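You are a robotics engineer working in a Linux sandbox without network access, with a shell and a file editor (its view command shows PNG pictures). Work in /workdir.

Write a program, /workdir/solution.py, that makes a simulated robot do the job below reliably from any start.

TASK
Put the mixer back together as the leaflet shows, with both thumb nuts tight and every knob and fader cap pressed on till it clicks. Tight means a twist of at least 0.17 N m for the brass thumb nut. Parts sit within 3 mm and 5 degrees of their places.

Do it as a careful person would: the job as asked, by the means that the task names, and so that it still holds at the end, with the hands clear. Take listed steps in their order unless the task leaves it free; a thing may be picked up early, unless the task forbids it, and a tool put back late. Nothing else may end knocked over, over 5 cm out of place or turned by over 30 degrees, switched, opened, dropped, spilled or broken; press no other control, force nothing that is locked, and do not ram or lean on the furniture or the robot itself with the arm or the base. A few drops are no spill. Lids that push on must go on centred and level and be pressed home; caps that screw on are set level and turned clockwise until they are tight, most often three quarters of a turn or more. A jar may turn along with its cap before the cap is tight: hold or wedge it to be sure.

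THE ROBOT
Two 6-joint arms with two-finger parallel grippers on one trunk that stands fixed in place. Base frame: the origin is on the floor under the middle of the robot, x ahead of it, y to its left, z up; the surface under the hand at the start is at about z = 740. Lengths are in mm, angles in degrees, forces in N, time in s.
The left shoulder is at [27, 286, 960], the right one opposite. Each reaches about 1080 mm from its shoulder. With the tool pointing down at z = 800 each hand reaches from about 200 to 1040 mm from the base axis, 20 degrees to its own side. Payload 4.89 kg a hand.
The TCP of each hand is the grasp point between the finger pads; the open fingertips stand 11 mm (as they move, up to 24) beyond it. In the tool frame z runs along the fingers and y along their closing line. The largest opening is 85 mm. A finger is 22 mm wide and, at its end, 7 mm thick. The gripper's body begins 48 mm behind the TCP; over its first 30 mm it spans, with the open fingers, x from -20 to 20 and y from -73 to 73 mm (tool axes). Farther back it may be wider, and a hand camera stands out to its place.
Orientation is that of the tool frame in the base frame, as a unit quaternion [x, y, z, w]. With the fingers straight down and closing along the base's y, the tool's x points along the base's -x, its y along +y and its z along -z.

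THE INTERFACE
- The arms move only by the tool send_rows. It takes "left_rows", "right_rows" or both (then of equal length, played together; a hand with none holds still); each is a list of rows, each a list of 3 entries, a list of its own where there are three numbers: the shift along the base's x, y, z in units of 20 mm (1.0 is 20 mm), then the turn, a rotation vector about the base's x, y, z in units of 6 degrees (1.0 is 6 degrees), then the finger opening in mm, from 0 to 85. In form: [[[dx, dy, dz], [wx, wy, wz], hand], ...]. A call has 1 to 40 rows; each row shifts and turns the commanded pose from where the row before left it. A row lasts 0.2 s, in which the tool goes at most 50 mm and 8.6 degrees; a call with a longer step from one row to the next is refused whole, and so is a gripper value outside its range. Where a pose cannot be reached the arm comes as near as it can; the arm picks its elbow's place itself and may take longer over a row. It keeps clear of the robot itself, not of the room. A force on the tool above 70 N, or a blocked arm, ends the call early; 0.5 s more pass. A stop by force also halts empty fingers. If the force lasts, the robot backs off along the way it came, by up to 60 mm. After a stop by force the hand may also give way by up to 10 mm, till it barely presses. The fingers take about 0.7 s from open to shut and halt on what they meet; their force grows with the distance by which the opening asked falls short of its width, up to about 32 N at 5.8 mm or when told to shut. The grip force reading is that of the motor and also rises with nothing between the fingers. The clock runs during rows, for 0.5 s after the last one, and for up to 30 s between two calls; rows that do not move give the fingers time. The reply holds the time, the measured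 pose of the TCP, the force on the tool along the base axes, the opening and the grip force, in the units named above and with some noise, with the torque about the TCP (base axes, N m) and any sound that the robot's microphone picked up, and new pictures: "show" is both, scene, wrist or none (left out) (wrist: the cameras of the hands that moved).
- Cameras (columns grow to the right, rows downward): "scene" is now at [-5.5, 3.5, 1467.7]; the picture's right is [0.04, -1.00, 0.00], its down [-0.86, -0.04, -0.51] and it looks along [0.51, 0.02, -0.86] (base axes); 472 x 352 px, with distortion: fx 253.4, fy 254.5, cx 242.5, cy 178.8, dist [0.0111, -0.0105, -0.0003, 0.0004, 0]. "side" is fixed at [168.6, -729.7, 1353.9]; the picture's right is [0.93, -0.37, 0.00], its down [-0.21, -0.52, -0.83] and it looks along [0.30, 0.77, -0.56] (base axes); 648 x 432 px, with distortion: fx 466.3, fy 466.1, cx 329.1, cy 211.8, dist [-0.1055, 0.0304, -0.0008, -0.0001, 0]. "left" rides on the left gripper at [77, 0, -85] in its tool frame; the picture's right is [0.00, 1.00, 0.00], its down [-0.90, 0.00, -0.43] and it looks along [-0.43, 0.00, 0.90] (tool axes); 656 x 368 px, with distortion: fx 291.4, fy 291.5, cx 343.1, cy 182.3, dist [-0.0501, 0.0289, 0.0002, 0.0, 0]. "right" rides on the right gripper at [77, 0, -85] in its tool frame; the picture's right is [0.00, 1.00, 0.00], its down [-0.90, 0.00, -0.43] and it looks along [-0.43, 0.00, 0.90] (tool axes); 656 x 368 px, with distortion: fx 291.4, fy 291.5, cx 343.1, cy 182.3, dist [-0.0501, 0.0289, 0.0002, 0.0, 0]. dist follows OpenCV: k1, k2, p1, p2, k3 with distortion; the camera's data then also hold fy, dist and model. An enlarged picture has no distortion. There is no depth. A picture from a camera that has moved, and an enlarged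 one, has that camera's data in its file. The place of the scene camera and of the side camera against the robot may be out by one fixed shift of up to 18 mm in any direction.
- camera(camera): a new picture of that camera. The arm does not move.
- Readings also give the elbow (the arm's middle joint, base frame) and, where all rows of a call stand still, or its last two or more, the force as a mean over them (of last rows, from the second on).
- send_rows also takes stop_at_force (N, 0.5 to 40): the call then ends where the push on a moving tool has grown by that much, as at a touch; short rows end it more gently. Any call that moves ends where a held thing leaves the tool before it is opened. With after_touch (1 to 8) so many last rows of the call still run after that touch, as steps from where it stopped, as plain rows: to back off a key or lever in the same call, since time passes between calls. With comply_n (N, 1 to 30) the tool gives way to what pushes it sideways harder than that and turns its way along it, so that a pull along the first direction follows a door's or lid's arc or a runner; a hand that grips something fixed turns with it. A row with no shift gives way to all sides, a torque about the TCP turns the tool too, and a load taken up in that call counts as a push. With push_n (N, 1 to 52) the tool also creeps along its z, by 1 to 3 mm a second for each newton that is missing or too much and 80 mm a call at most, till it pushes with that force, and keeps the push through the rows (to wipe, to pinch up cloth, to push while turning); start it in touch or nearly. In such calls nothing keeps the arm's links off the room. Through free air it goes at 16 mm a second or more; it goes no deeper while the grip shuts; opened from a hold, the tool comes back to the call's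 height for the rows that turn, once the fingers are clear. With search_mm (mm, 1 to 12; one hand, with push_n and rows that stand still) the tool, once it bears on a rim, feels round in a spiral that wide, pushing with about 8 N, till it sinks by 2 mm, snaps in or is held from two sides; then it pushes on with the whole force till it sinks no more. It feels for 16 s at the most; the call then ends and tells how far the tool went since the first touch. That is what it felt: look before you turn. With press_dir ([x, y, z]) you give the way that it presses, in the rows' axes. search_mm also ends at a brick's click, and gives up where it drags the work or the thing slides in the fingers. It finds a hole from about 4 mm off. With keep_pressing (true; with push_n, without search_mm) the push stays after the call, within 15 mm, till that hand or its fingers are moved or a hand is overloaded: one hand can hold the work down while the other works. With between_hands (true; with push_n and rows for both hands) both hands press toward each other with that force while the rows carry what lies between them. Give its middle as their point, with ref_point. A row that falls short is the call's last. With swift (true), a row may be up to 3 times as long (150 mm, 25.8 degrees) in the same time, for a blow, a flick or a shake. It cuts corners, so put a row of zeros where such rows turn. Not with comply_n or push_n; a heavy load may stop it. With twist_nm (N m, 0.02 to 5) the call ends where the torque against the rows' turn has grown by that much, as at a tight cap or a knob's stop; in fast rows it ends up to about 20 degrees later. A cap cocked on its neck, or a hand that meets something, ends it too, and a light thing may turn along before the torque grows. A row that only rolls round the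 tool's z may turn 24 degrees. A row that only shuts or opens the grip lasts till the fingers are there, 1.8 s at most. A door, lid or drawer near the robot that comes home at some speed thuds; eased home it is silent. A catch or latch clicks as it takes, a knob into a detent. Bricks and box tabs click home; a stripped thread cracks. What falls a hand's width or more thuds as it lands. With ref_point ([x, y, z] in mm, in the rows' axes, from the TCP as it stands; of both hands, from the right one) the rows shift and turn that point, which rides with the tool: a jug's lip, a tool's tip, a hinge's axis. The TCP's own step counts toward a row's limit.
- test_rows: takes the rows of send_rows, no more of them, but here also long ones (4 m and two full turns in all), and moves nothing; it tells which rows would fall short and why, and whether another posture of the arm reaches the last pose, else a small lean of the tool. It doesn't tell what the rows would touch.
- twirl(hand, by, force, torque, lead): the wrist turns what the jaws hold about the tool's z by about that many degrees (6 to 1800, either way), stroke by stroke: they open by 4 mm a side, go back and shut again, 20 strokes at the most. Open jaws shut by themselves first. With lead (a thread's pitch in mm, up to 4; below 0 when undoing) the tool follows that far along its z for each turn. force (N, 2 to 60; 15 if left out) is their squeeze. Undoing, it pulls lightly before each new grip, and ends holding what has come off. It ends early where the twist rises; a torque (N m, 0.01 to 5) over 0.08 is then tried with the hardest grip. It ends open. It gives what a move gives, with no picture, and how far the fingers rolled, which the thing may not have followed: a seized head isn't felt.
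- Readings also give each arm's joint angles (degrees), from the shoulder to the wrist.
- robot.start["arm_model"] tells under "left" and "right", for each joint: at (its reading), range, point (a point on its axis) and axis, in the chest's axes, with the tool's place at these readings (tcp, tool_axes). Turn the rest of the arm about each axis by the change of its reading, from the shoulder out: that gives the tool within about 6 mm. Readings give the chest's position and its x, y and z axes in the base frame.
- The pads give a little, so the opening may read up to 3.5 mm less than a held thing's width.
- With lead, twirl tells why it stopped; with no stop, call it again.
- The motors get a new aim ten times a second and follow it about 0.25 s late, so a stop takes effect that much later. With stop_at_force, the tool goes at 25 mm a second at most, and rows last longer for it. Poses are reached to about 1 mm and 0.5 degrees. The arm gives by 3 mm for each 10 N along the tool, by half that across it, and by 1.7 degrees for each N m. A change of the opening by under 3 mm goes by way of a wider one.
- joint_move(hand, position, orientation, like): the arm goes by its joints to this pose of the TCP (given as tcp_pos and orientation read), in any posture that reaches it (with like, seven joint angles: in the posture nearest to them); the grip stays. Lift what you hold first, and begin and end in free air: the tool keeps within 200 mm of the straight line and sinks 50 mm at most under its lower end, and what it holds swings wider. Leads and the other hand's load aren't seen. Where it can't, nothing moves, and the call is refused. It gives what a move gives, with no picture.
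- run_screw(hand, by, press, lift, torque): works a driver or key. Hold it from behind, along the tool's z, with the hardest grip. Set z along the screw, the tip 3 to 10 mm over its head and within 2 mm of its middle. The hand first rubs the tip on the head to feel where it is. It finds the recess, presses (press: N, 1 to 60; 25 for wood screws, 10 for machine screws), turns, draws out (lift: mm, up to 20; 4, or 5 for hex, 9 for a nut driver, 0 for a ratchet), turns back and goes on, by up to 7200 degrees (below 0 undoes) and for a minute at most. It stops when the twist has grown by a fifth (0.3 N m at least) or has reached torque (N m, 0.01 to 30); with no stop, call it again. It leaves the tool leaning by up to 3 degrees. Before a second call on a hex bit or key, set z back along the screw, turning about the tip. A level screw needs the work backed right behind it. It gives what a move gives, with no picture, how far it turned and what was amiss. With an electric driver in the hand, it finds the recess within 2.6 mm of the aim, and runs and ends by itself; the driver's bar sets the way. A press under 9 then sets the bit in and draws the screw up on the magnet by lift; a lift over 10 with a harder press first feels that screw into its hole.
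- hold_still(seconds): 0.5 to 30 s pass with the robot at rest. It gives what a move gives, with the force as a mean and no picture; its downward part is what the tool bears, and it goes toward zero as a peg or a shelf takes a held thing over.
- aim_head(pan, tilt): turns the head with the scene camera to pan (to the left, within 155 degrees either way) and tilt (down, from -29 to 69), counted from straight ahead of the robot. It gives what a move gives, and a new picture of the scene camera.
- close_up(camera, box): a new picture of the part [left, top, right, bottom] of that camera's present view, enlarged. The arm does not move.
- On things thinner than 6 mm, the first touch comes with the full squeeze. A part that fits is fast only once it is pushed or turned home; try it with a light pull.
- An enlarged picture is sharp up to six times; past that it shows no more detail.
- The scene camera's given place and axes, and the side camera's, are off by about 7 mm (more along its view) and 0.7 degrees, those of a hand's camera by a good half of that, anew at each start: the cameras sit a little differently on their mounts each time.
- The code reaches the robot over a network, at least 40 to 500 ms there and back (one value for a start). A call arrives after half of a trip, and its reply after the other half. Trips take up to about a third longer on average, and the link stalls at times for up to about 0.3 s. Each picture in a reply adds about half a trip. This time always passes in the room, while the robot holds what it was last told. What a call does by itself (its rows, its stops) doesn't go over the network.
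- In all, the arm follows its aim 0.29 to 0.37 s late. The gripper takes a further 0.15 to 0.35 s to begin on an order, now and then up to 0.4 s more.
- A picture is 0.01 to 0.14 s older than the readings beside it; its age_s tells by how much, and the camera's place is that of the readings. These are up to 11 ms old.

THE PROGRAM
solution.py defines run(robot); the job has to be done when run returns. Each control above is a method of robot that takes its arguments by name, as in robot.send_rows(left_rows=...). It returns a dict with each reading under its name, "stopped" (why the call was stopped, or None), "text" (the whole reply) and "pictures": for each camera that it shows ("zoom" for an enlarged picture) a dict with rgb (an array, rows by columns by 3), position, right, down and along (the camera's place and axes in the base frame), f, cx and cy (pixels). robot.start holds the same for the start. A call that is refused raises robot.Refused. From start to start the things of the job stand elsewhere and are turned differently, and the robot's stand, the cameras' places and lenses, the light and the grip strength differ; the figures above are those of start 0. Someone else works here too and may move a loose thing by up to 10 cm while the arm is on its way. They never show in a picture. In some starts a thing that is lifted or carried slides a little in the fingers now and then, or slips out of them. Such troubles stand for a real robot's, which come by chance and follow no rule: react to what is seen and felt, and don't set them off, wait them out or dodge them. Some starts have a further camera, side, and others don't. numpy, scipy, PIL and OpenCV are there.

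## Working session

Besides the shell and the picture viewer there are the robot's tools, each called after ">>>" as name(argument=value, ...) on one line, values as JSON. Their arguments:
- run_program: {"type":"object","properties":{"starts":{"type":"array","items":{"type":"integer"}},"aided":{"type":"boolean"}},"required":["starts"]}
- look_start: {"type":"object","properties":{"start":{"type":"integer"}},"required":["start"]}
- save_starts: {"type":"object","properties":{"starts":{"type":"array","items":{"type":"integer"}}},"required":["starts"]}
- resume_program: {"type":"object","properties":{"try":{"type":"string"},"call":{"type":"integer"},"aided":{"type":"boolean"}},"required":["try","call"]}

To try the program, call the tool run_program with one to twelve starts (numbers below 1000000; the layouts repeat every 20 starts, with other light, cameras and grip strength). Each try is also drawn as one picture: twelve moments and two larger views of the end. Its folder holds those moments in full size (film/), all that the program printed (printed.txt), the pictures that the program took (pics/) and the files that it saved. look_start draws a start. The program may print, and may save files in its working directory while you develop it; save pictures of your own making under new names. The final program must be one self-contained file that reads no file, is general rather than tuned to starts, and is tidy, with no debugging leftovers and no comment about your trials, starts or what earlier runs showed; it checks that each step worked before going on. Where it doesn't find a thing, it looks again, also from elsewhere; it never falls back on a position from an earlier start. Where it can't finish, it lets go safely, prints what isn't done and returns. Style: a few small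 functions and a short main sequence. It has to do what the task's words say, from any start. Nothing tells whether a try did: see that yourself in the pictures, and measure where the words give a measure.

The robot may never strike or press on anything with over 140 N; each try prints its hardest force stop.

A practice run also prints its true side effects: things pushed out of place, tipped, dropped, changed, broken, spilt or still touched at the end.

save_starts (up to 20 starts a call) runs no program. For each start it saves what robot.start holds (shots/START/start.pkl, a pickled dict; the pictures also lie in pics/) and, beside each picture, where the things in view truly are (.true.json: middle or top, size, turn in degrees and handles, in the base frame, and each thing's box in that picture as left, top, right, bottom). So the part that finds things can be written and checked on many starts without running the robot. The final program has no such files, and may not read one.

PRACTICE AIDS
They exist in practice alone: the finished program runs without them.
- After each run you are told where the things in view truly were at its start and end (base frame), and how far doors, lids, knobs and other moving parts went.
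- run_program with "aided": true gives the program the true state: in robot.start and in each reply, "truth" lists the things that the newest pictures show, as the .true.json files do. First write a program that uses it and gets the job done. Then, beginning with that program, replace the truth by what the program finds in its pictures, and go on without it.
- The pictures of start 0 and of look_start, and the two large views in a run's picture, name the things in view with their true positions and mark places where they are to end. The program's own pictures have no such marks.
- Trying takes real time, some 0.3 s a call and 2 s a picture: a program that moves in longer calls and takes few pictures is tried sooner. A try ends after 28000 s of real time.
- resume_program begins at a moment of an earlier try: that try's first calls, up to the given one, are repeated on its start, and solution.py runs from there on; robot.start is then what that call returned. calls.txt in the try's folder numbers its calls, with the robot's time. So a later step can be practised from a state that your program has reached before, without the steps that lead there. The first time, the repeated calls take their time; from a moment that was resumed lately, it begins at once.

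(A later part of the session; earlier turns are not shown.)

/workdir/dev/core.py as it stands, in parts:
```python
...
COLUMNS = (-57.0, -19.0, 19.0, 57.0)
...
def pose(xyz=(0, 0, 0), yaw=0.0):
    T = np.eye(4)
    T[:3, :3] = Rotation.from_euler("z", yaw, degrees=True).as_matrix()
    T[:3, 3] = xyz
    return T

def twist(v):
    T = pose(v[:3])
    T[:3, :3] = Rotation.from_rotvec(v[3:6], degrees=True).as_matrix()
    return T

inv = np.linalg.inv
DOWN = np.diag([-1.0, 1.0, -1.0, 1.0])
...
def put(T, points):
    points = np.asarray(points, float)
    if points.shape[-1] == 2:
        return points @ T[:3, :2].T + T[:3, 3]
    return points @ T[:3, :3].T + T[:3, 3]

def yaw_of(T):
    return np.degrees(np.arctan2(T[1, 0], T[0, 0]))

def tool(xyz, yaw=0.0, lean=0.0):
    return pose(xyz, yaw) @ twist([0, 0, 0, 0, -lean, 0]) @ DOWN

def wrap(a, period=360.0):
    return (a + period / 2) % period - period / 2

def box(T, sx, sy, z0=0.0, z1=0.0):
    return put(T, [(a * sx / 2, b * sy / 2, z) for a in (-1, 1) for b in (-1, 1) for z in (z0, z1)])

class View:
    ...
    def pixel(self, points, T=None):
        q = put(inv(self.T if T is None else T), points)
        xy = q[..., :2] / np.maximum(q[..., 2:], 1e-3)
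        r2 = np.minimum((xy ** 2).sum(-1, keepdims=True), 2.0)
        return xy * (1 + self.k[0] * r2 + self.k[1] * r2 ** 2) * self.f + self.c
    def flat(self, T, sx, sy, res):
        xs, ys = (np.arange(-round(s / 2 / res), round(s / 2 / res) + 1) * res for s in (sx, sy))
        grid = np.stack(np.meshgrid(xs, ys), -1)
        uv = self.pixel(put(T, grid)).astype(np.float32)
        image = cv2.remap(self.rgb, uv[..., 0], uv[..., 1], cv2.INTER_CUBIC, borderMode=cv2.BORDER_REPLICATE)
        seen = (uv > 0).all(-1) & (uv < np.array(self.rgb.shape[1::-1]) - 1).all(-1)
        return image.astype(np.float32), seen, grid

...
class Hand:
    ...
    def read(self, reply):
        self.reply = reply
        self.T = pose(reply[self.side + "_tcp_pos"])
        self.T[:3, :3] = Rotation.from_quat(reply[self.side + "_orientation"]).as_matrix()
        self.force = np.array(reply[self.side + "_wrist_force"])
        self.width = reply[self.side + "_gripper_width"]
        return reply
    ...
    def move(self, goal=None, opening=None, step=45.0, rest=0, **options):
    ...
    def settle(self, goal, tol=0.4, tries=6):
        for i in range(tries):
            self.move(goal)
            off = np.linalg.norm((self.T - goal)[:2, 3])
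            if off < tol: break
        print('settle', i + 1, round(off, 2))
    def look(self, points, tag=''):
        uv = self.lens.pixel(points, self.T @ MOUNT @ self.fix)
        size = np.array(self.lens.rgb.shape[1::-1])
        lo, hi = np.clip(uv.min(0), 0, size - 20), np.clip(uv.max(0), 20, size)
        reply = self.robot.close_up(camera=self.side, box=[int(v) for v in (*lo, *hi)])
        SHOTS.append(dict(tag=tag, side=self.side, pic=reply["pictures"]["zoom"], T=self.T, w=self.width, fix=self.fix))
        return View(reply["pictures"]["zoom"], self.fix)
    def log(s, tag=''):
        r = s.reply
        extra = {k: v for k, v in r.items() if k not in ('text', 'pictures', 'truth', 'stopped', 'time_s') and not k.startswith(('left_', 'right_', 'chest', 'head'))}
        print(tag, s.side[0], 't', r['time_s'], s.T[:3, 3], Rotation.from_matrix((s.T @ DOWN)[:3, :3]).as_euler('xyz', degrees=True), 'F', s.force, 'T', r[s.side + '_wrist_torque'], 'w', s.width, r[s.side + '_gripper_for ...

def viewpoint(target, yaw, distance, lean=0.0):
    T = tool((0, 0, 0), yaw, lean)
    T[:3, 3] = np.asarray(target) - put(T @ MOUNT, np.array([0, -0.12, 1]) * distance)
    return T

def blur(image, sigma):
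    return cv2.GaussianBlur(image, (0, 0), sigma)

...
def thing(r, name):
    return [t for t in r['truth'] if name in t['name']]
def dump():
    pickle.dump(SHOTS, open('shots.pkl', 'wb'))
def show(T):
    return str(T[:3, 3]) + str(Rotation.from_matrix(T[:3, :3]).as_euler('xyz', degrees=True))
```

```bash
cd /workdir; cut -c1-330 runs/007_start1/printed.txt | sed 's/{"left.*//' | head -42; tail -3 runs/007_start1/calls.txt; python3 - <<'EOF'
import pickle,cv2,numpy as np
S=pickle.load(open('runs/007_start1/shots.pkl','rb'))
ims=[s['pic']['rgb'][...,::-1] for s in S[-8:]]
ims=[ims[i] for i in (1,2,4,5,6,7)]
cv2.imwrite('pics/a.png',np.vstack([np.hstack(ims[:2]),np.hstack(ims[2:4]),np.hstack(ims[4:])]))
EOF
```

```text
fit 56 inl 56 med 0.2 [ 0.44 -3.    1.89  0.43  0.52 -1.97 -5.25  0.33  0.02 -0.13]
fix [[0.999997280025255, 0.0023021786761651215, 0.0003740527163430955, 0.523315204966803], [-0.002299995491137784, 0.9999809052816139, -0.0057357730869215945, -1.9729795406385753], [-0.00038725034840384804, 0.005734897166202619, 0.9999834803593811, -5.251729483379567], [0.0, 0.0, 0.0, 1.0]] P [437.01 387.51 744.39][  0.     0.  
fit 20 inl 19 med 0.16 [ 0.35 -2.79  2.18 -0.08]
MR [[-0.0013392006213515497, 0.9999991032704459, 0.0, 472.21029466199775], [-0.9999991032704459, -0.0013392006213515497, 0.0, 159.65322834486625], [0.0, 0.0, 1.0000000000000002, 773.5841615267509], [0.0, 0.0, 0.0, 1.0]] [472.21 159.65 773.58][  0.     0.   -90.08]
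0.2 [ 419.  -498.6 1101. ] [-33.9, -20.6, 0.0, 112.7, 92.0, 89.8, -33.8]
0.2 [ 419.8 -498.3 1101. ] [-33.8, -20.4, 0.0, 112.6, 92.0, 89.8, -33.7]
0.2 [ 420.8 -498.1 1101.1] [-33.6, -20.3, 0.0, 112.5, 92.1, 89.8, -33.6]
0.2 [ 420.7 -498.  1101. ] [-33.6, -20.3, 0.0, 112.6, 92.1, 89.8, -33.6]
0.2 [ 420.7 -498.1 1101. ] [-33.6, -20.3, 0.0, 112.6, 92.1, 89.8, -33.6]
0.2 [ 421.8 -497.5 1101. ] [-33.5, -20.2, 0.0, 112.5, 92.2, 89.8, -33.4]
0.2 [ 421.7 -497.4 1101. ] [-33.5, -20.2, 0.0, 112.5, 92.1, 89.8, -33.4]
0.2 [ 421.7 -497.4 1101. ] [-33.5, -20.2, 0.0, 112.5, 92.1, 89.8, -33.4]
-0.2 [ 421.7 -497.6 1099.8] [-33.5, -20.2, 0.0, 112.6, 92.3, 89.8, -33.4]
-0.2 [ 421.7 -497.6 1099.8] [-33.5, -20.2, 0.0, 112.6, 92.3, 89.8, -33.4]
-0.2 [ 421.7 -497.6 1099.8] [-33.5, -20.2, 0.0, 112.6, 92.3, 89.8, -33.4]
-0.2 [ 421.7 -497.6 1099.8] [-33.5, -20.2, 0.0, 112.6, 92.3, 89.8, -33.4]
-0.2 [ 421.7 -497.6 1099.8] [-33.5, -20.2, 0.0, 112.6, 92.3, 89.8, -33.4]
-0.2 [ 421.7 -497.6 1099.8] [-33.5, -20.2, 0.0, 112.6, 92.3, 89.8, -33.4]
-0.2 [ 421.7 -497.6 1099.8] [-33.5, -20.2, 0.0, 112.6, 92.3, 89.8, -33.4]
-0.2 [ 420.4 -496.9 1099.7] [-33.5, -20.4, 0.0, 112.8, 92.2, 89.8, -33.5]
fit 56 inl 55 med 0.11 [ 1.9  -1.87  0.33  0.39 -3.61 -1.02  4.44 -0.53  0.16  0.31]
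fix [[0.9999818711046023, -0.0053422821649618335, 0.002778035890343322, -3.6113559177360663], [0.005316378820957634, 0.9999430889929836, 0.009249588715280796, -1.0166732995590366], [-0.0028272917023501524, -0.009234651939283224, 0.9999533627250772, 4.440423048344132], [0.0, 0.0, 0.0, 1.0]] P [438.16 386.07 742.83][  0.     0.   
fit 20 inl 18 med 0.32 [ 1.36 -1.59  1.14 -0.03]
M [[-0.0005632663682632625, 0.9999998413654866, 0.0, 473.4068612593458], [-0.9999998413654866, -0.0005632663682632625, 0.0, 158.6385525275654], [0.0, 0.0, 0.9999999999999999, 772.5422147512071], [0.0, 0.0, 0.0, 1.0]] [473.41 158.64 772.54][  0.     0.   -90.03]
fit 14 inl 14 med 0.17 [-0.12  0.05 -0.01]
P [438.21 386.2  742.83][  0.     0.   -88.61]
settle 6 0.42
low l t 67.0 [416.  385.3 769.5] [ -0.16   0.16 -88.87] F [-0.2 -0.4  0.2] T [0.01, 0.02, -0.01] w 40.4 0.1  
shut l t 68.9 [415.9 385.2 769.4] [ -0.16   0.16 -88.87] F [-0.7  0.2  0.1] T [-0.04, 0.08, 0.05] w 15.9 28.8  
shut l t 70.2 [416.  385.2 769.2] [ -0.16   0.16 -88.87] F [ 0.2 -0.3  0.1] T [-0.12, 0.08, 0.03] w 15.9 28.5  
fit 11 inl 11 med 0.14 [ 0.31  1.42  0.09 -0.    0.14 -0.32]
P [439.63 385.92 742.92][ -0.     0.14 -88.94]
G [ 0.18 23.71 26.21][-179.84    0.02 -179.93]
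up l t 72.3 [417.  385.6 799.1] [ -0.32   0.17 -88.87] F [ 0.7  0.7 -3.2] T [0.0, 0.07, 0.01] w 15.9 28.4  
fit 11 inl 11 med 0.07 [-0.02  0.    0.43  0.12 -0.01 -0.01]
G [ 0.2  23.71 25.78][-179.72    0.03 -179.91]
up l t 74.7 [417.7 385.9 844.2] [ -0.32   0.17 -88.87] F [-0.4  0.3 -3.2] T [0.03, 0.06, -0.02] w 15.9 28.7  
over l t 78.3 [445.9 156.1 837.1] [ -0.16   0.   -89.68] F [ 0.8 -0.4 -4.3] T [-0.02, 0.09, -0.05] w 15.9 28.4  
fit 11 inl 11 med 0.16 [-0.16  0.17 -0.07  0.05  0.06 -0.04]
G [ 0.36 23.88 25.85][-179.66   -0.03 -179.87]
settle 6 0.43
over l t 84.7 [449.4 158.5 831.8] [ -0.49  -0.   -90.16] F [ 0.2  0.9 -3.3] T [-0.01, 0.09, 0.01] w 15.9 28.9  
70 93.8 s send_rows
71 95.2 s send_rows
72 95.3 s close_up
```

View /workdir/pics/a.png

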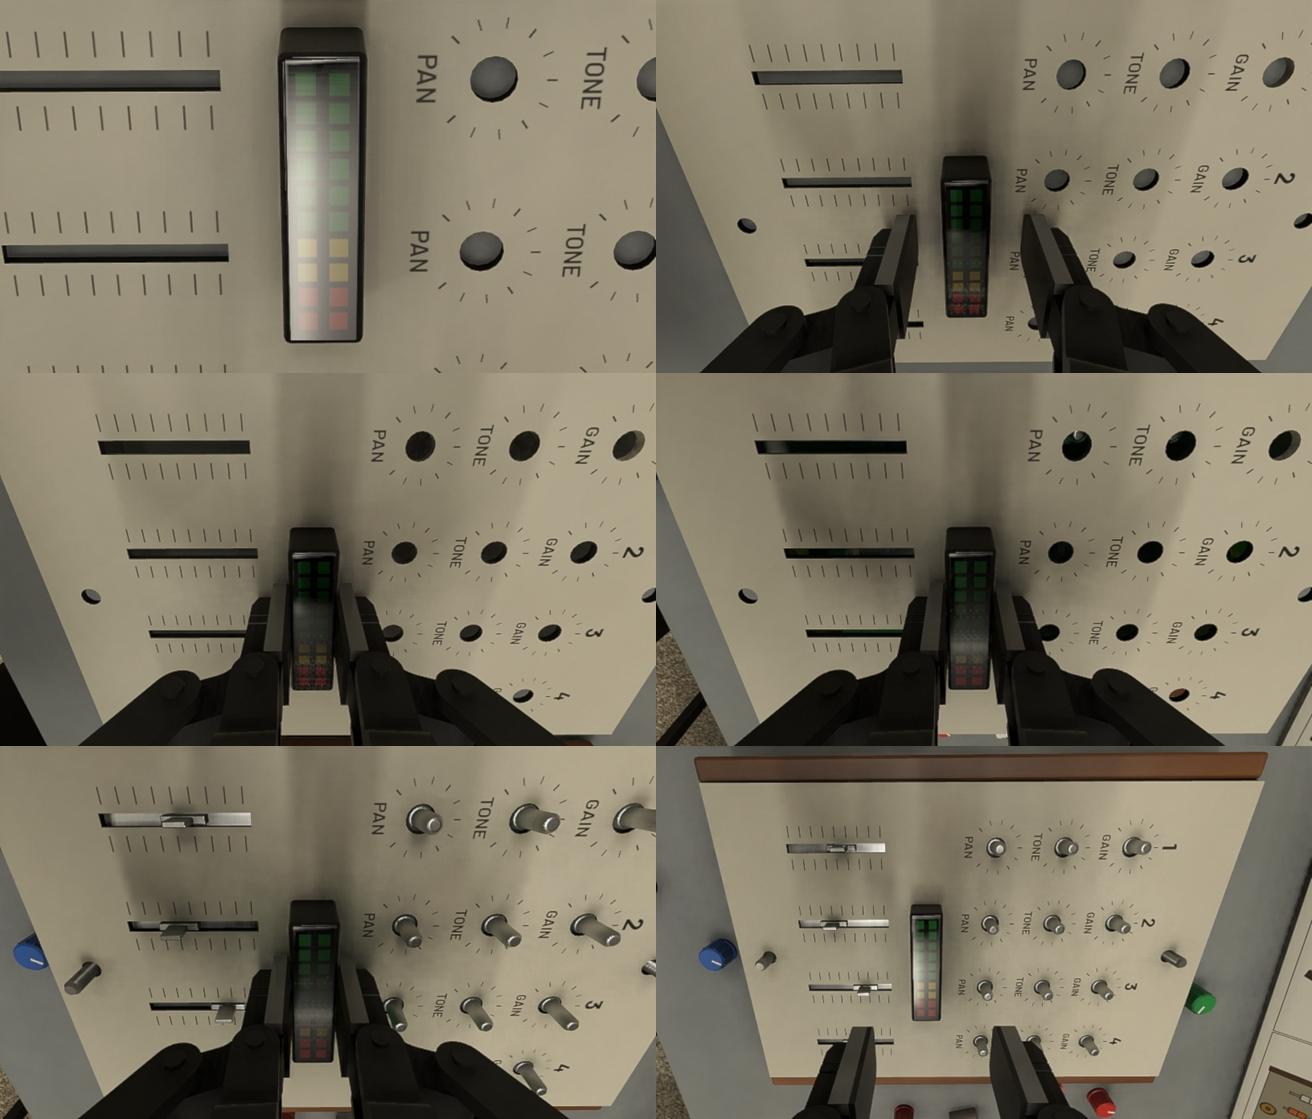

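```bash
cd /workdir; python3 - <<'EOF'
import pickle,cv2,numpy as np
ims=[]
for n in (1,4,7,9,10):
    S=[s for s in pickle.load(open(f'runs/006_start{n}/shots.pkl','rb')) if 'knob' in s['tag'] or 'nut' in s['tag']]
    row=[s['pic']['rgb'][70:300,190:470,::-1] for s in S]
    row+= [row[0]*0]*(4-len(row)); ims.append(np.hstack(row))
cv2.imwrite('pics/a.png',np.vstack(ims))
EOF
```

```text
(no output)
```

View /workdir/pics/a.png

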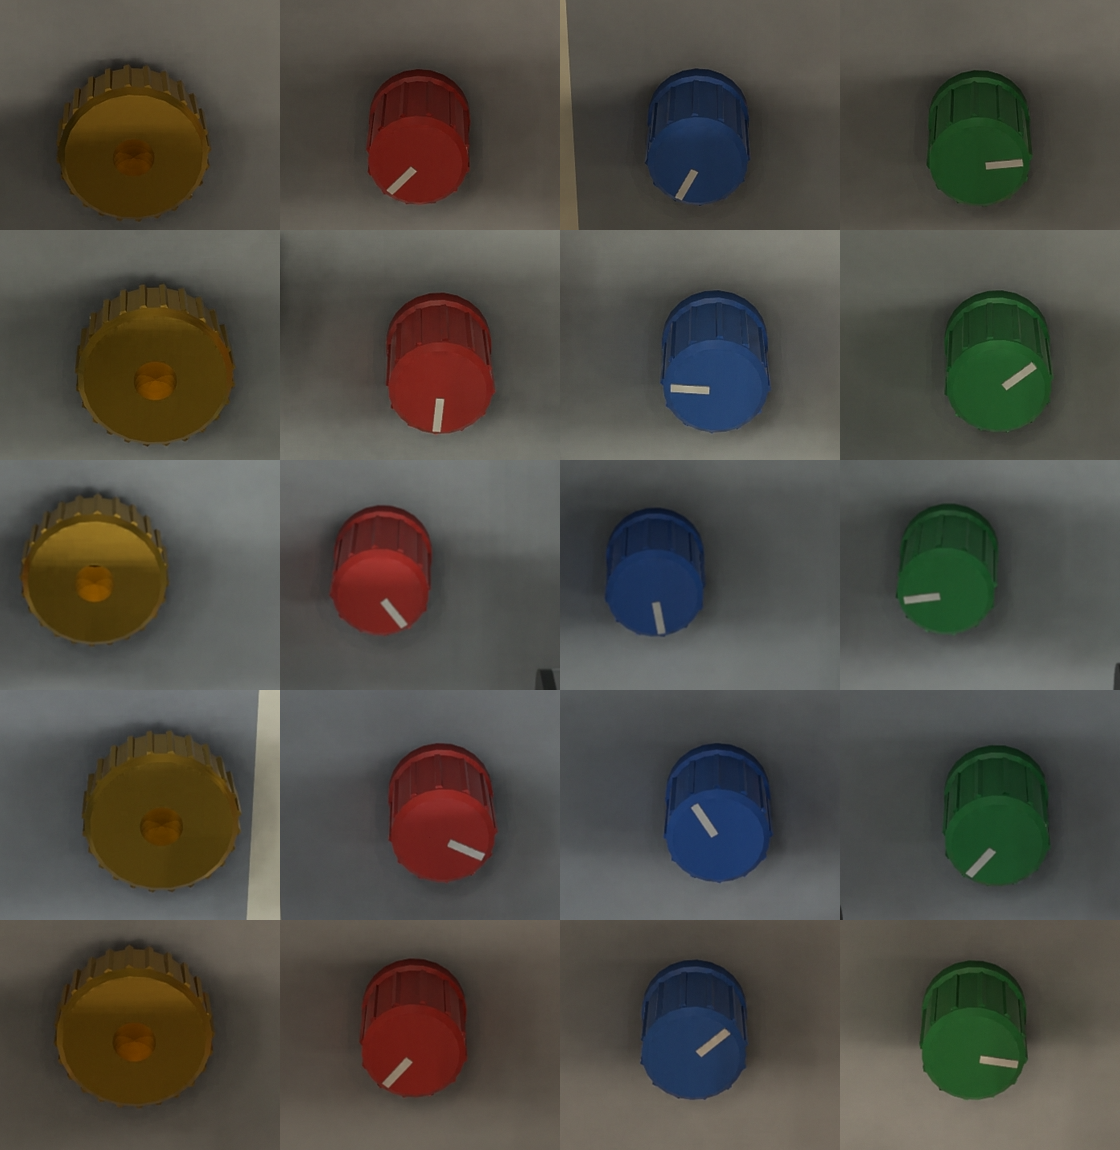

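```bash
cd /workdir; cat >> dev/core.py <<'EOF'

def barrel(radius, height, top=None, bevel=0.8):
    top = top or radius
    rings = ((radius, 0), (top, height - bevel), (top - bevel, height))
    return np.array([(r * np.cos(a), r * np.sin(a), z) for r, z in rings for a in np.radians(np.arange(0, 360, 10))])
BODY = {"knob": barrel(8.5, 18, 8.2), "nut": barrel(12, 14), "cap": box(np.eye(4), 14, 24, 0, 18)}
HUES = {"red": (0, 13), "orange": (22, 10), "brass": (44, 13), "green": (130, 35), "blue": (218, 22)}
RAYS = np.array([(np.cos(a), np.sin(a)) for a in np.radians(np.arange(0, 360, 7.5))])

def colour_mask(rgb, colour):
    image = blur(rgb.astype(np.float32), 1.0)
    plain = image[(np.ptp(image, axis=-1) < 0.3 * image.max(-1)) & (image.max(-1) > 40)]
    grey = np.median(plain, axis=0)
    hsv = cv2.cvtColor(image / grey.astype(np.float32), cv2.COLOR_RGB2HSV)
    hue, spread = HUES[colour]
    return (abs(wrap(hsv[..., 0] - hue)) < spread) & (hsv[..., 1] > 0.4) & (hsv[..., 2] > 0.15)

def outline(view, colour, near):
    mask = cv2.morphologyEx(colour_mask(view.rgb, colour).astype(np.uint8), cv2.MORPH_OPEN, np.ones((3, 3)))
    shapes = [c[:, 0].astype(float) for c in cv2.findContours(mask, cv2.RETR_EXTERNAL, cv2.CHAIN_APPROX_SIMPLE)[0] if cv2.contourArea(c) > 500]
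    return min(shapes, key=lambda c: np.linalg.norm(c.mean(0) - view.pixel(near)))

def fit_outline(view, edge, body, T, free):
    free = list(free); extent = (edge @ RAYS.T).max(0) + 0.5
    def at(x):
        v = np.zeros(6); v[free] = x
        return T @ twist(v)
    best = least_squares(lambda x: (view.pixel(put(at(x), body)) @ RAYS.T).max(0) - extent, np.zeros(len(free)), loss="soft_l1")
    scale = np.linalg.norm(T[:3, 3] - view.T[:3, 3]) / view.f
    print('outline', best.x, 'rms mm', round(np.sqrt(np.mean(best.fun ** 2)) * scale, 2), 'mean', round(best.fun.mean() * scale, 2))
    return at(best.x)

def pointer(view, T):
    image, _, grid = view.flat(T @ pose([0, 0, 18]), 16, 16, 0.2)
    r = np.linalg.norm(grid, axis=-1); pale = image.min(-1); ring = (r > 2.5) & (r < 7)
    w = np.clip(pale - (np.median(pale[ring]) + pale[ring].max()) / 2, 0, None) * ring
    c = (grid * w[..., None]).sum((0, 1))
    return T @ pose(yaw=np.degrees(np.arctan2(c[1], c[0])) - 90)
EOF
sed -i "s/and not k.startswith(('left_', 'right_', 'chest', 'head'))/and not k.startswith(('left', 'right', 'chest', 'head', 'stopped'))/; s/r\['stopped'\] or ''/(r['stopped'] or '')[:110]/" dev/core.py
cat > dev/ctx1.py <<'EOF'
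FIXR = np.array([[0.999997280025255, 0.0023021786761651215, 0.0003740527163430955, 0.523315204966803], [-0.002299995491137784, 0.9999809052816139, -0.0057357730869215945, -1.9729795406385753], [-0.00038725034840384804, 0.005734897166202619, 0.9999834803593811, -5.251729483379567], [0.0, 0.0, 0.0, 1.0]])
MR = pose([472.21, 159.65, 773.58 + 14.8], -90.08)
ZT = 741.4
def hands(robot):
    lens = robot.camera(camera='right')['pictures']['right']
    L, R = Hand(robot, 'left', lens), Hand(robot, 'right', lens); R.fix = FIXR
    return L, R
def pick(R, xy, colour, kind, yaw, h, lift=2.0):
    T = pose([xy[0], xy[1], ZT])
    R.move(tool([R.T[0,3], R.T[1,3], max(R.T[2,3], 850)], yaw_of(R.T @ DOWN)))
    R.move(tool([xy[0], xy[1], 850], yaw), opening=40)
    R.move(tool([xy[0], xy[1], 800], yaw), rest=1)
    v = R.look(box(T, 50, 50, 0, 20), colour)
    T = fit_outline(v, outline(v, colour, T[:3, 3]), BODY[kind], T, (0, 1, 5) if kind == 'cap' else (0, 1))
    if kind == 'knob': T = pointer(v, T)
    print('part', show(T))
    if kind == 'cap': yaw = wrap(yaw_of(T) - 90, 180)
    R.settle(tool([T[0, 3], T[1, 3], ZT + 24 + lift], yaw), 0.6, 2); R.log('low')
    R.move(opening=0); R.log('shut')
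    G = inv(R.T) @ T; print('G0', show(G))
    R.move(pose([0, 0, 20]) @ R.T, rest=1); R.log('up')
    v = R.look(box(R.T @ G, 40, 40, 0, 20), 'held ' + colour)
    T = fit_outline(v, outline(v, colour, (R.T @ G)[:3, 3]), BODY[kind], R.T @ G, (0, 1, 2))
    if kind == 'knob': T = pointer(v, T)
    G = inv(R.T) @ T; print('G', show(G))
    R.move(pose([0, 0, 65]) @ R.T)
    return G
EOF
cat dev/core.py dev/ctx1.py > solution.py; cat >> solution.py <<'EOF'
def run(robot):
    L, R = hands(robot)
    L.move(tool([420, 640, 1120]))
    R.move(tool([450, -200, 900]))
    G = pick(R, (384, -29), 'brass', 'nut', 0, 14)
    goal = MR @ pose([0, -110.5, 0]); goal = pose(goal[:3, 3], yaw_of(R.T @ G))
    R.move(pose([0, 0, 30]) @ goal @ inv(G))
    R.settle(pose([0, 0, 16]) @ goal @ inv(G), 0.4, 3); R.log('over')
    R.look(box(goal, 50, 50, 0, 30), 'over')
    R.move(pose([0, 0, -16]) @ R.T, step=2, stop_at_force=4); R.log('touch'); print('nut', show(inv(goal) @ R.T @ G))
    R.look(box(goal, 50, 50, 0, 30), 'touch')
    for i in range(4):
        r = R.read(robot.twirl(hand='right', by=1800, force=15, torque=0.22, lead=1.0)); R.log('twirl'); print(r['text'][:400]); print(thing(r, 'nut'))
        R.look(box(goal, 50, 50, 0, 30), 'twirl')
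        if r['stopped']: break
    dump()
EOF
```

```text
(no output)
```

>>> resume_program(try="007_start1", call=71, aided=true)

```text
start 1: the program ran to its end; ended at 139 s after 21 calls; force stops 0; side effects: mx nut1 is still touched; picture: runs/008_start1/film.png
truly, at the start (base frame, mm): open mixer middle [475.0, 160.0, 770.0], turned -90.0 degrees; mixer faceplate middle [440.0, 388.0, 751.0], turned -89.0 degrees; brass thumb nut middle [543.0, -203.0, 747.0], turned 125.0 degrees; brass thumb nut middle [386.0, -29.0, 747.0], turned -71.0 degrees; red mixer knob middle [431.0, -4.0, 749.0], turned -133.0 degrees; red mixer knob middle [525.0, -61.0, 749.0], turned 16.0 degrees; red mixer knob middle [409.0, -97.0, 749.0], turned 3.0 degrees; red mixer knob middle [596.0, 13.0, 749.0], turned -102.0 degrees; blue mixer knob middle [271.0, 192.0, 749.0], turned 20.0 degrees; blue mixer knob middle [594.0, -23.0, 749.0], turned 103.0 degrees; blue mixer knob middle [570.0, -112.0, 749.0], turned -117.0 degrees; blue mixer knob middle [311.0, 147.0, 749.0], turned -119.0 degrees; green mixer knob middle [642.0, 111.0, 749.0], turned 155.0 degrees; green mixer knob middle [471.0, -74.0, 749.0], turned 6.0 degrees; green mixer knob middle [491.0, -135.0, 749.0], turned -54.0 degrees; green mixer knob middle [311.0, -149.0, 749.0], turned -126.0 degrees
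truly, at the end (base frame, mm): open mixer middle [475.0, 160.0, 770.0], turned -90.0 degrees; mixer faceplate middle [475.0, 160.0, 795.0], turned -90.0 degrees; brass thumb nut middle [543.0, -203.0, 747.0], turned 125.0 degrees; brass thumb nut middle [353.0, 162.0, 799.0], turned 169.0 degrees; red mixer knob middle [431.0, -4.0, 749.0], turned -133.0 degrees; red mixer knob middle [525.0, -61.0, 749.0], turned 16.0 degrees; red mixer knob middle [409.0, -97.0, 749.0], turned 3.0 degrees; red mixer knob middle [596.0, 13.0, 749.0], turned -102.0 degrees; blue mixer knob middle [271.0, 192.0, 749.0], turned 20.0 degrees; blue mixer knob middle [594.0, -23.0, 749.0], turned 103.0 degrees; blue mixer knob middle [570.0, -112.0, 749.0], turned -117.0 degrees; blue mixer knob middle [311.0, 147.0, 749.0], turned -119.0 degrees; green mixer knob middle [642.0, 111.0, 749.0], turned 155.0 degrees; green mixer knob middle [471.0, -74.0, 749.0], turned 6.0 degrees; green mixer knob middle [491.0, -135.0, 749.0], turned -54.0 degrees; green mixer knob middle [311.0, -149.0, 749.0], turned -126.0 degrees
outline [ 2.4  -0.03] rms mm 0.51 mean 0.08
part [386.4  -29.03 741.4 ][0. 0. 0.]
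settle 1 0.58
low r t 106.8 [386.5 -29.6 767.2] [-0.    0.11 -0.23] F [-1.1  0.8  0.6] T [-0.03, -0.01, -0.02] w 39.9 0.1  
shut r t 108.3 [386.7 -29.6 766.7] [ 0.    0.   -0.23] F [-0.9  0.2 -0.2] T [0.03, -0.01, -0.02] w 25.3 29.0  
G0 [ 0.3   0.57 25.3 ][180.     0.   179.77]
up r t 109.5 [387.  -30.7 786.5] [-0.    0.11 -0.23] F [-0.3 -0.1 -0.3] T [0.03, 0.03, 0.02] w 25.3 28.9  
outline [ 3.76 -0.41 -4.86] rms mm 0.35 mean -0.06
G [-3.46  0.17 30.16][180.     0.   179.77]
settle 3 1.14
over r t 115.7 [359.3 160.1 834.3] [ 0.12 -0.34 -0.23] F [ 0.8  0.1 -0.4] T [-0.01, 0.01, 0.03] w 25.3 28.8  
touch r t 117.9 [359.3 160.2 826.5] [ 0.   -0.34 -0.23] F [-0.4 -0.3  1. ] T [0.02, 0.01, -0.01] w 25.3 29.2 stopped in row 6 (right hand): the force on the tool changed by as much as was asked; the commanded pose now l 
nut [1.23 0.56 7.98][-0.   -0.34  0.  ]
twirl r t 139.0 [353.2 160.8 826.7] [ 0.51 -0.28 80.02] F [-0.6  0.3 -0.1] T [0.02, -0.02, -0.04] w 13.9 28.4 the grip shut on nothing {'fingers rolled': 100.0, 'strokes': 2}
time_s: 139.0
left_tcp_pos: [418.5, 639.8, 1119.9]
left_orientation: [0.0, 1.0, -0.003, 0.002]
left_wrist_force: [0.5, -0.1, 0.0]
left_mean force: [0.15, 0.02, 0.02]
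left_wrist_torque: [0.03, -0.02, -0.01]
left_gripper_width: 40.5
left_gripper_force: 0.0
left_joint angles: [-50.3, -12.7, 0.0, 104.5, 91.7, 89.7, -50.3]
left_elbow: [5.2, 344.2, 1377.2]
right_tcp_pos: [353.2, 160.8, 826.7]
right_orie
[{'name': 'brass thumb nut', 'centre': [543.0, -203.0, 747.0], 'size': [24.0, 24.0, 14.0], 'yaw': 125.0, 'tilt': 0, 'foot_top_z': [740.0, 754.0]}, {'name': 'brass thumb nut', 'centre': [353.0, 162.0, 799.0], 'size': [24.0, 24.0, 14.0], 'yaw': 170.0, 'tilt': 87, 'foot_top_z': [787.0, 811.0]}]
```

```bash
cd /workdir; cat runs/008_start1/calls.txt | tail -22 | tr '\n' ';'; python3 - <<'EOF'
import pickle,cv2,numpy as np
S=pickle.load(open('runs/008_start1/shots.pkl','rb'))
ims=[s['pic']['rgb'][:,100:556,::-1] for s in S]
ims+=[ims[0]*0]*(6-len(ims))
cv2.imwrite('pics/a.png',np.vstack([np.hstack(ims[:3]),np.hstack(ims[3:6])]))
EOF
```

```text
71 95.2 s send_rows;72 95.3 s camera;73 98.8 s send_rows;74 101.1 s send_rows;75 102.1 s send_rows;76 104.0 s send_rows;77 105.4 s send_rows;78 105.6 s close_up;79 106.8 s send_rows;80 108.3 s send_rows;81 109.5 s send_rows;82 109.7 s close_up;83 111.0 s send_rows;84 112.8 s send_rows;85 113.8 s send_rows;86 114.7 s send_rows;87 115.7 s send_rows;88 115.9 s close_up;89 117.9 s send_rows;90 118.1 s close_up;91 139.0 s twirl;92 139.2 s close_up;
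```

View /workdir/pics/a.png

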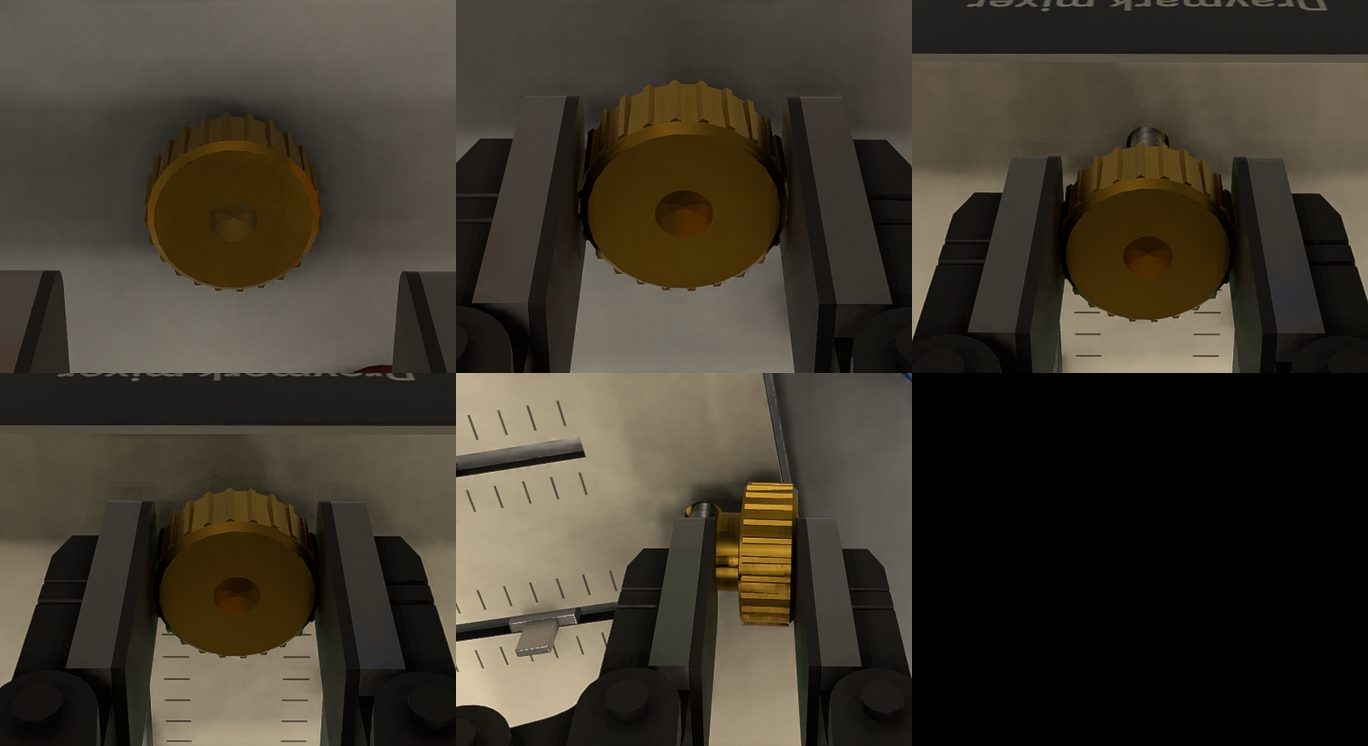

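```bash
cd /workdir; python3 - <<'EOF'
import re
s=open('dev/core.py').read()
s=s.replace('"nut": barrel(12, 14)','"nut": np.vstack([barrel(12.1, 9) + [0, 0, 5], barrel(6.5, 5)])')
open('dev/core.py','w').write(s)
s=open('dev/ctx1.py').read()
s=s.replace("R.T @ G, (0, 1, 2))","R.T @ G, (0, 1))")
open('dev/ctx1.py','w').write(s)
exec(open('dev/core.py').read())
S=pickle.load(open('runs/006_start1/shots.pkl','rb'))
for s in S:
    if s['tag']=='parts':
        v=View(s['pic']); im,seen,grid=v.flat(pose([450,0,750]),600,600,1.0)
        m=colour_mask(im,'orange')&seen
        n,l,st,ce=cv2.connectedComponentsWithStats(m.astype(np.uint8))
        print([(ce[i]+[150,-300]).round().tolist()+[int(st[i,4])] for i in range(1,n) if 250<st[i,4]<800])
        g=im.min(-1); m=(g>1.35*cv2.medianBlur(g.astype(np.uint8),61))&seen
        n,l,st,ce=cv2.connectedComponentsWithStats(cv2.morphologyEx(m.astype(np.uint8),cv2.MORPH_CLOSE,np.ones((3,3))))
        print('w',[(ce[i]+[150,-300]).round().tolist()+[int(st[i,4])] for i in range(1,n) if 200<st[i,4]<800])
EOF
```

```text
[[551.0, 30.0, 432], [590.0, 265.0, 641]]
w [[487.0, -9.0, 296], [458.0, 88.0, 373], [625.0, 113.0, 280], [467.0, 237.0, 551], [686.0, 282.0, 464]]
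[[551.0, 29.0, 439]]
w [[488.0, -7.0, 299], [626.0, 111.0, 272], [707.0, 142.0, 292]]
[[331.0, -76.0, 409]]
w [[368.0, -130.0, 292], [487.0, -8.0, 210]]
[[330.0, -75.0, 448]]
w [[487.0, -11.0, 206], [366.0, 164.0, 753], [428.0, 102.0, 717], [428.0, 144.0, 711], [428.0, 186.0, 776], [430.0, 228.0, 748]]
```

```bash
cd /workdir; cat dev/core.py dev/ctx1.py > solution.py; cat >> solution.py <<'EOF'
def put_on(robot, R, G, goal, top):
    R.move(pose([0, 0, 30]) @ goal @ inv(G))
    R.settle(pose([0, 0, top + 3]) @ goal @ inv(G), 0.4, 3); R.log('over')
    R.move(pose([0, 0, -top - 6]) @ R.T, step=2, stop_at_force=4); R.log('touch'); print('part', show(inv(goal) @ R.T @ G))
def run(robot):
    L, R = hands(robot)
    L.move(tool([420, 640, 1120]))
    R.move(tool([450, -200, 900]))
    for xy, name in [((384, -29), 'brass'), ((407, -97), 'red'), ((329, -76), 'orange'), ((366, -130), 'white')]:
        for yaw, lean in ((-80, 0), (0, 35), (80, -20), (40, 0)):
            R.move(viewpoint([*xy, 750], yaw, 170, lean), opening=85, rest=1); R.look(box(pose([*xy, ZT]), 40, 40, 0, 20), 'shape ' + name)
        R.move(tool([*xy, 860]))
    G = pick(R, (384, -29), 'brass', 'nut', 0, 14, 3)
    goal = MR @ pose([0, -110.5, 0]); goal = pose(goal[:3, 3], yaw_of(R.T @ G))
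    put_on(robot, R, G, goal, 13)
    R.look(box(goal, 50, 50, 0, 30), 'touch')
    for i in range(4):
        r = R.read(robot.twirl(hand='right', by=1800, force=15, torque=0.22, lead=1.0)); R.log('twirl'); print(r['text'].split('head pan')[-1]); print(thing(r, 'nut')[-1])
        R.look(box(goal, 50, 50, 0, 30), 'twirl')
        if r['stopped']: break
    dump()
EOF
```

```text
(no output)
```

>>> resume_program(try="007_start1", call=71, aided=true)

```text
start 1: the program ran to its end; ended at 340 s after 61 calls; force stops 0; side effects: none; picture: runs/009_start1/film.png
truly, at the start (base frame, mm): open mixer middle [475.0, 160.0, 770.0], turned -90.0 degrees; mixer faceplate middle [440.0, 388.0, 751.0], turned -89.0 degrees; brass thumb nut middle [543.0, -203.0, 747.0], turned 125.0 degrees; brass thumb nut middle [386.0, -29.0, 747.0], turned -71.0 degrees; red mixer knob middle [431.0, -4.0, 749.0], turned -133.0 degrees; red mixer knob middle [525.0, -61.0, 749.0], turned 16.0 degrees; red mixer knob middle [409.0, -97.0, 749.0], turned 3.0 degrees; red mixer knob middle [596.0, 13.0, 749.0], turned -102.0 degrees; blue mixer knob middle [271.0, 192.0, 749.0], turned 20.0 degrees; blue mixer knob middle [594.0, -23.0, 749.0], turned 103.0 degrees; blue mixer knob middle [570.0, -112.0, 749.0], turned -117.0 degrees; blue mixer knob middle [311.0, 147.0, 749.0], turned -119.0 degrees; green mixer knob middle [642.0, 111.0, 749.0], turned 155.0 degrees; green mixer knob middle [471.0, -74.0, 749.0], turned 6.0 degrees; green mixer knob middle [491.0, -135.0, 749.0], turned -54.0 degrees; green mixer knob middle [311.0, -149.0, 749.0], turned -126.0 degrees
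truly, at the end (base frame, mm): open mixer middle [475.0, 160.0, 770.0], turned -90.0 degrees; mixer faceplate middle [475.0, 160.0, 795.0], turned -90.0 degrees; brass thumb nut middle [543.0, -203.0, 747.0], turned 125.0 degrees; brass thumb nut middle [363.0, 160.0, 794.0], turned -87.0 degrees; red mixer knob middle [431.0, -4.0, 749.0], turned -133.0 degrees; red mixer knob middle [525.0, -61.0, 749.0], turned 16.0 degrees; red mixer knob middle [337.0, -43.0, 749.0], turned -2.0 degrees; red mixer knob middle [596.0, 13.0, 749.0], turned -102.0 degrees; blue mixer knob middle [271.0, 192.0, 749.0], turned 20.0 degrees; blue mixer knob middle [594.0, -23.0, 749.0], turned 103.0 degrees; blue mixer knob middle [570.0, -112.0, 749.0], turned -117.0 degrees; blue mixer knob middle [311.0, 147.0, 749.0], turned -119.0 degrees; green mixer knob middle [642.0, 111.0, 749.0], turned 155.0 degrees; green mixer knob middle [471.0, -74.0, 749.0], turned 6.0 degrees; green mixer knob middle [491.0, -135.0, 749.0], turned -54.0 degrees; green mixer knob middle [311.0, -149.0, 749.0], turned -126.0 degrees
outline [ 0.79 -0.18] rms mm 0.42 mean -0.38
part [384.79 -29.18 741.4 ][0. 0. 0.]
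settle 2 0.93
low r t 166.5 [384.9 -30.1 767.5] [ 0.34 -0.11 -0.  ] F [0.1 0.6 0.4] T [0.01, -0.02, 0.01] w 40.1 0.0  
shut r t 167.8 [385.  -30.2 767.7] [ 0.34 -0.11 -0.  ] F [-0.7  0.4  0. ] T [0.0, 0.03, -0.03] w 25.5 28.8  
G0 [ 0.26  0.86 26.31][ 179.66   -0.11 -180.  ]
up r t 169.0 [383.9 -31.7 788. ] [ 0.23 -0.11 -0.  ] F [-0.8 -0.2 -0.4] T [-0.01, -0.02, 0.02] w 25.5 28.9  
outline [ 0.5  -1.11] rms mm 0.39 mean -0.06
G [-0.24 -0.25 26.3 ][ 179.66   -0.11 -180.  ]
settle 3 1.0
over r t 175.5 [361.  160.8 830.4] [0.11 0.46 0.  ] F [-0.3 -0.4 -0.1] T [-0.01, 0.0, 0.01] w 25.5 28.7  
touch r t 177.3 [361.2 160.2 820.8] [0.11 0.23 0.  ] F [ 1.  -0.7  0.4] T [0.0, -0.08, 0.02] w 25.5 29.1 stopped in row 6 (right hand): the force on the tool changed by as much as was asked; the commanded pose now l 
part [-0.38  0.2   6.12][-0.23  0.34  0.  ]
twirl r t 241.0 [362.9 160.  817.8] [   0.12    0.5  -100.3 ] F [-0.2 -0.9  1.1] T [0.0, 0.01, 0.0] w 38.5 0.0  {'fingers rolled': 1000.0, 'strokes': 7}
, tilt: [17.5, 58.3]
fingers rolled: 1000.0
strokes: 7
{'name': 'brass thumb nut', 'centre': [363.0, 160.0, 797.0], 'size': [24.0, 24.0, 14.0], 'yaw': 8.0, 'tilt': 0, 'foot_top_z': [790.0, 804.0]}
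twirl r t 303.8 [362.8 160.9 816.3] [   0.88    0.16 -100.39] F [-0.2  0.8  0.7] T [0.02, -0.02, 0.0] w 38.5 0.1  {'fingers rolled': 900.0, 'strokes': 6}
, tilt: [17.5, 58.3]
fingers rolled: 900.0
strokes: 6
{'name': 'brass thumb nut', 'centre': [363.0, 160.0, 795.0], 'size': [24.0, 24.0, 14.0], 'yaw': -174.0, 'tilt': 0, 'foot_top_z': [788.0, 802.0]}
twirl r t 339.3 [362.8 160.3 815.2] [-0.58 -1.27 30.28] F [0.9 0.1 0. ] T [0.02, 0.03, 0.0] w 38.5 0.1 the twist at the wrist rose to the torque asked for {'fingers rolled': 262.0, 'strokes': 4}
, tilt: [17.5, 58.3]
fingers rolled: 262.0
strokes: 4
stopped: the twist at the wrist rose to the torque asked for
{'name': 'brass thumb nut', 'centre': [363.0, 160.0, 794.0], 'size': [24.0, 24.0, 14.0], 'yaw': -87.0, 'tilt': 0, 'foot_top_z': [787.0, 801.0]}
```

```bash
cd /workdir; tail -8 runs/009_start1/calls.txt | tr '\n' ';'; python3 - <<'EOF'
import pickle,cv2,numpy as np
S=[s for s in pickle.load(open('runs/009_start1/shots.pkl','rb')) if 'shape' in s['tag']]
ims=[s['pic']['rgb'][50:330,170:490,::-1] for s in S]
cv2.imwrite('pics/a.png',np.vstack([np.hstack(ims[i:i+4]) for i in range(0,16,4)]))
EOF
```

```text
125 177.3 s send_rows;126 177.6 s close_up;127 241.0 s twirl;128 241.2 s close_up;129 303.8 s twirl;130 304.0 s close_up;131 339.3 s twirl;132 339.5 s close_up;
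```

View /workdir/pics/a.png

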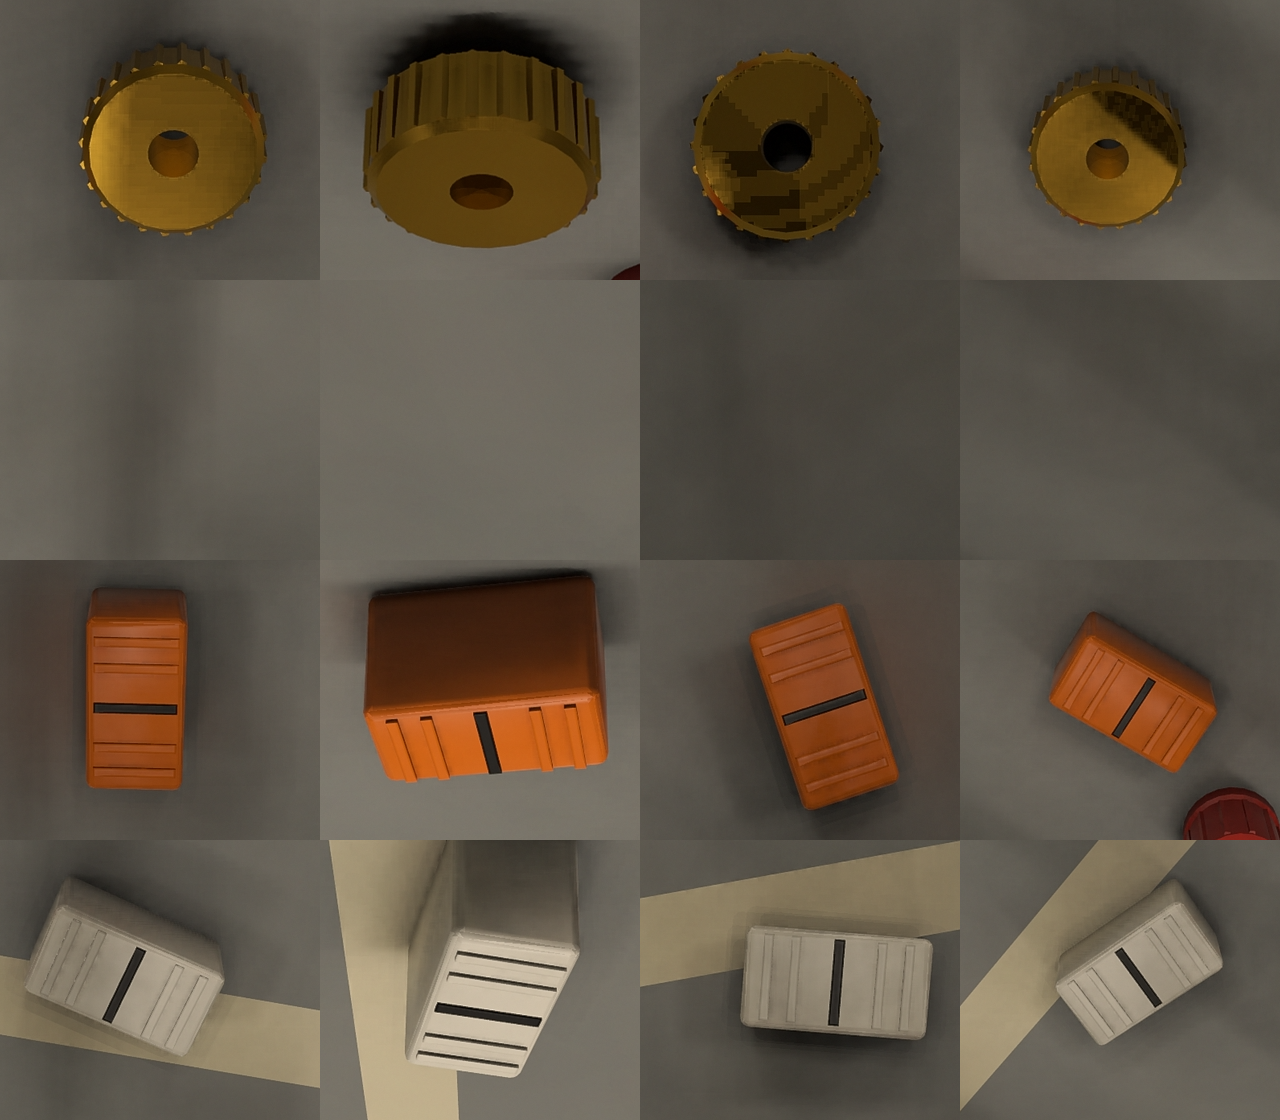

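```bash
cd /workdir; cat dev/core.py dev/ctx1.py > solution.py; cat >> solution.py <<'EOF'
def put_on(robot, R, G, goal, top, off=(0, 0)):
    goal2 = pose([*off, 0]) @ goal
    R.move(pose([0, 0, 35]) @ goal2 @ inv(G))
    R.settle(pose([0, 0, top + 3]) @ goal2 @ inv(G), 0.5, 3); R.log('over')
    R.move(pose([0, 0, -top - 6]) @ R.T, step=2, stop_at_force=4); R.log('touch'); print('part', show(inv(goal) @ R.T @ G))
    for i in range(9):
        R.move(pose([0, 0, -1.5]) @ R.T, rest=2); R.log('press'); print('   part', show(inv(goal) @ R.T @ G), R.reply['text'].split('head pan')[-1][20:].replace('\n', ' ')[:200])
        if R.force[2] > 28: break
    R.look(box(goal, 50, 50, 0, 30), 'pressed')
    R.move(opening=R.width + 7); R.log('open')
    R.move(pose([0, 0, 45]) @ R.T, rest=1)
    R.look(box(goal, 50, 50, 0, 30), 'left')
def run(robot):
    L, R = hands(robot)
    R.move(pose([0, 0, 50]) @ R.T)
    R.move(tool([450, -50, 900]))
    for xy, name in [((429, -4), 'red')]:
        for yaw, lean in ((-80, 0), (-30, 30), (80, -20), (40, 0)):
            R.move(viewpoint([*xy, 750], yaw, 190, lean), opening=85, rest=1); R.look(box(pose([*xy, ZT]), 40, 40, 0, 20), 'shape ' + name)
        R.move(tool([*xy, 860]))
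    G = pick(R, (429, -4), 'red', 'knob', -60, 18, 3)
    put_on(robot, R, G, MR @ pose([57, 76.5, 0]), 13)
    G = pick(R, (523, -61), 'red', 'knob', 30, 18, 3)
    put_on(robot, R, G, MR @ pose([19, 76.5, 0]), 13, (1.5, 0))
    for i in range(4):
        for yaw in (-70, 70):
            c = put(MR, [COLUMNS[i], -65])
            R.move(viewpoint(c + [0, 0, 8], yaw, 170, 0), opening=85, rest=1); R.look(box(MR @ pose([COLUMNS[i], -65, 0]), 30, 55, 0, 14), 'lever')
    dump()
EOF
```

```text
(no output)
```

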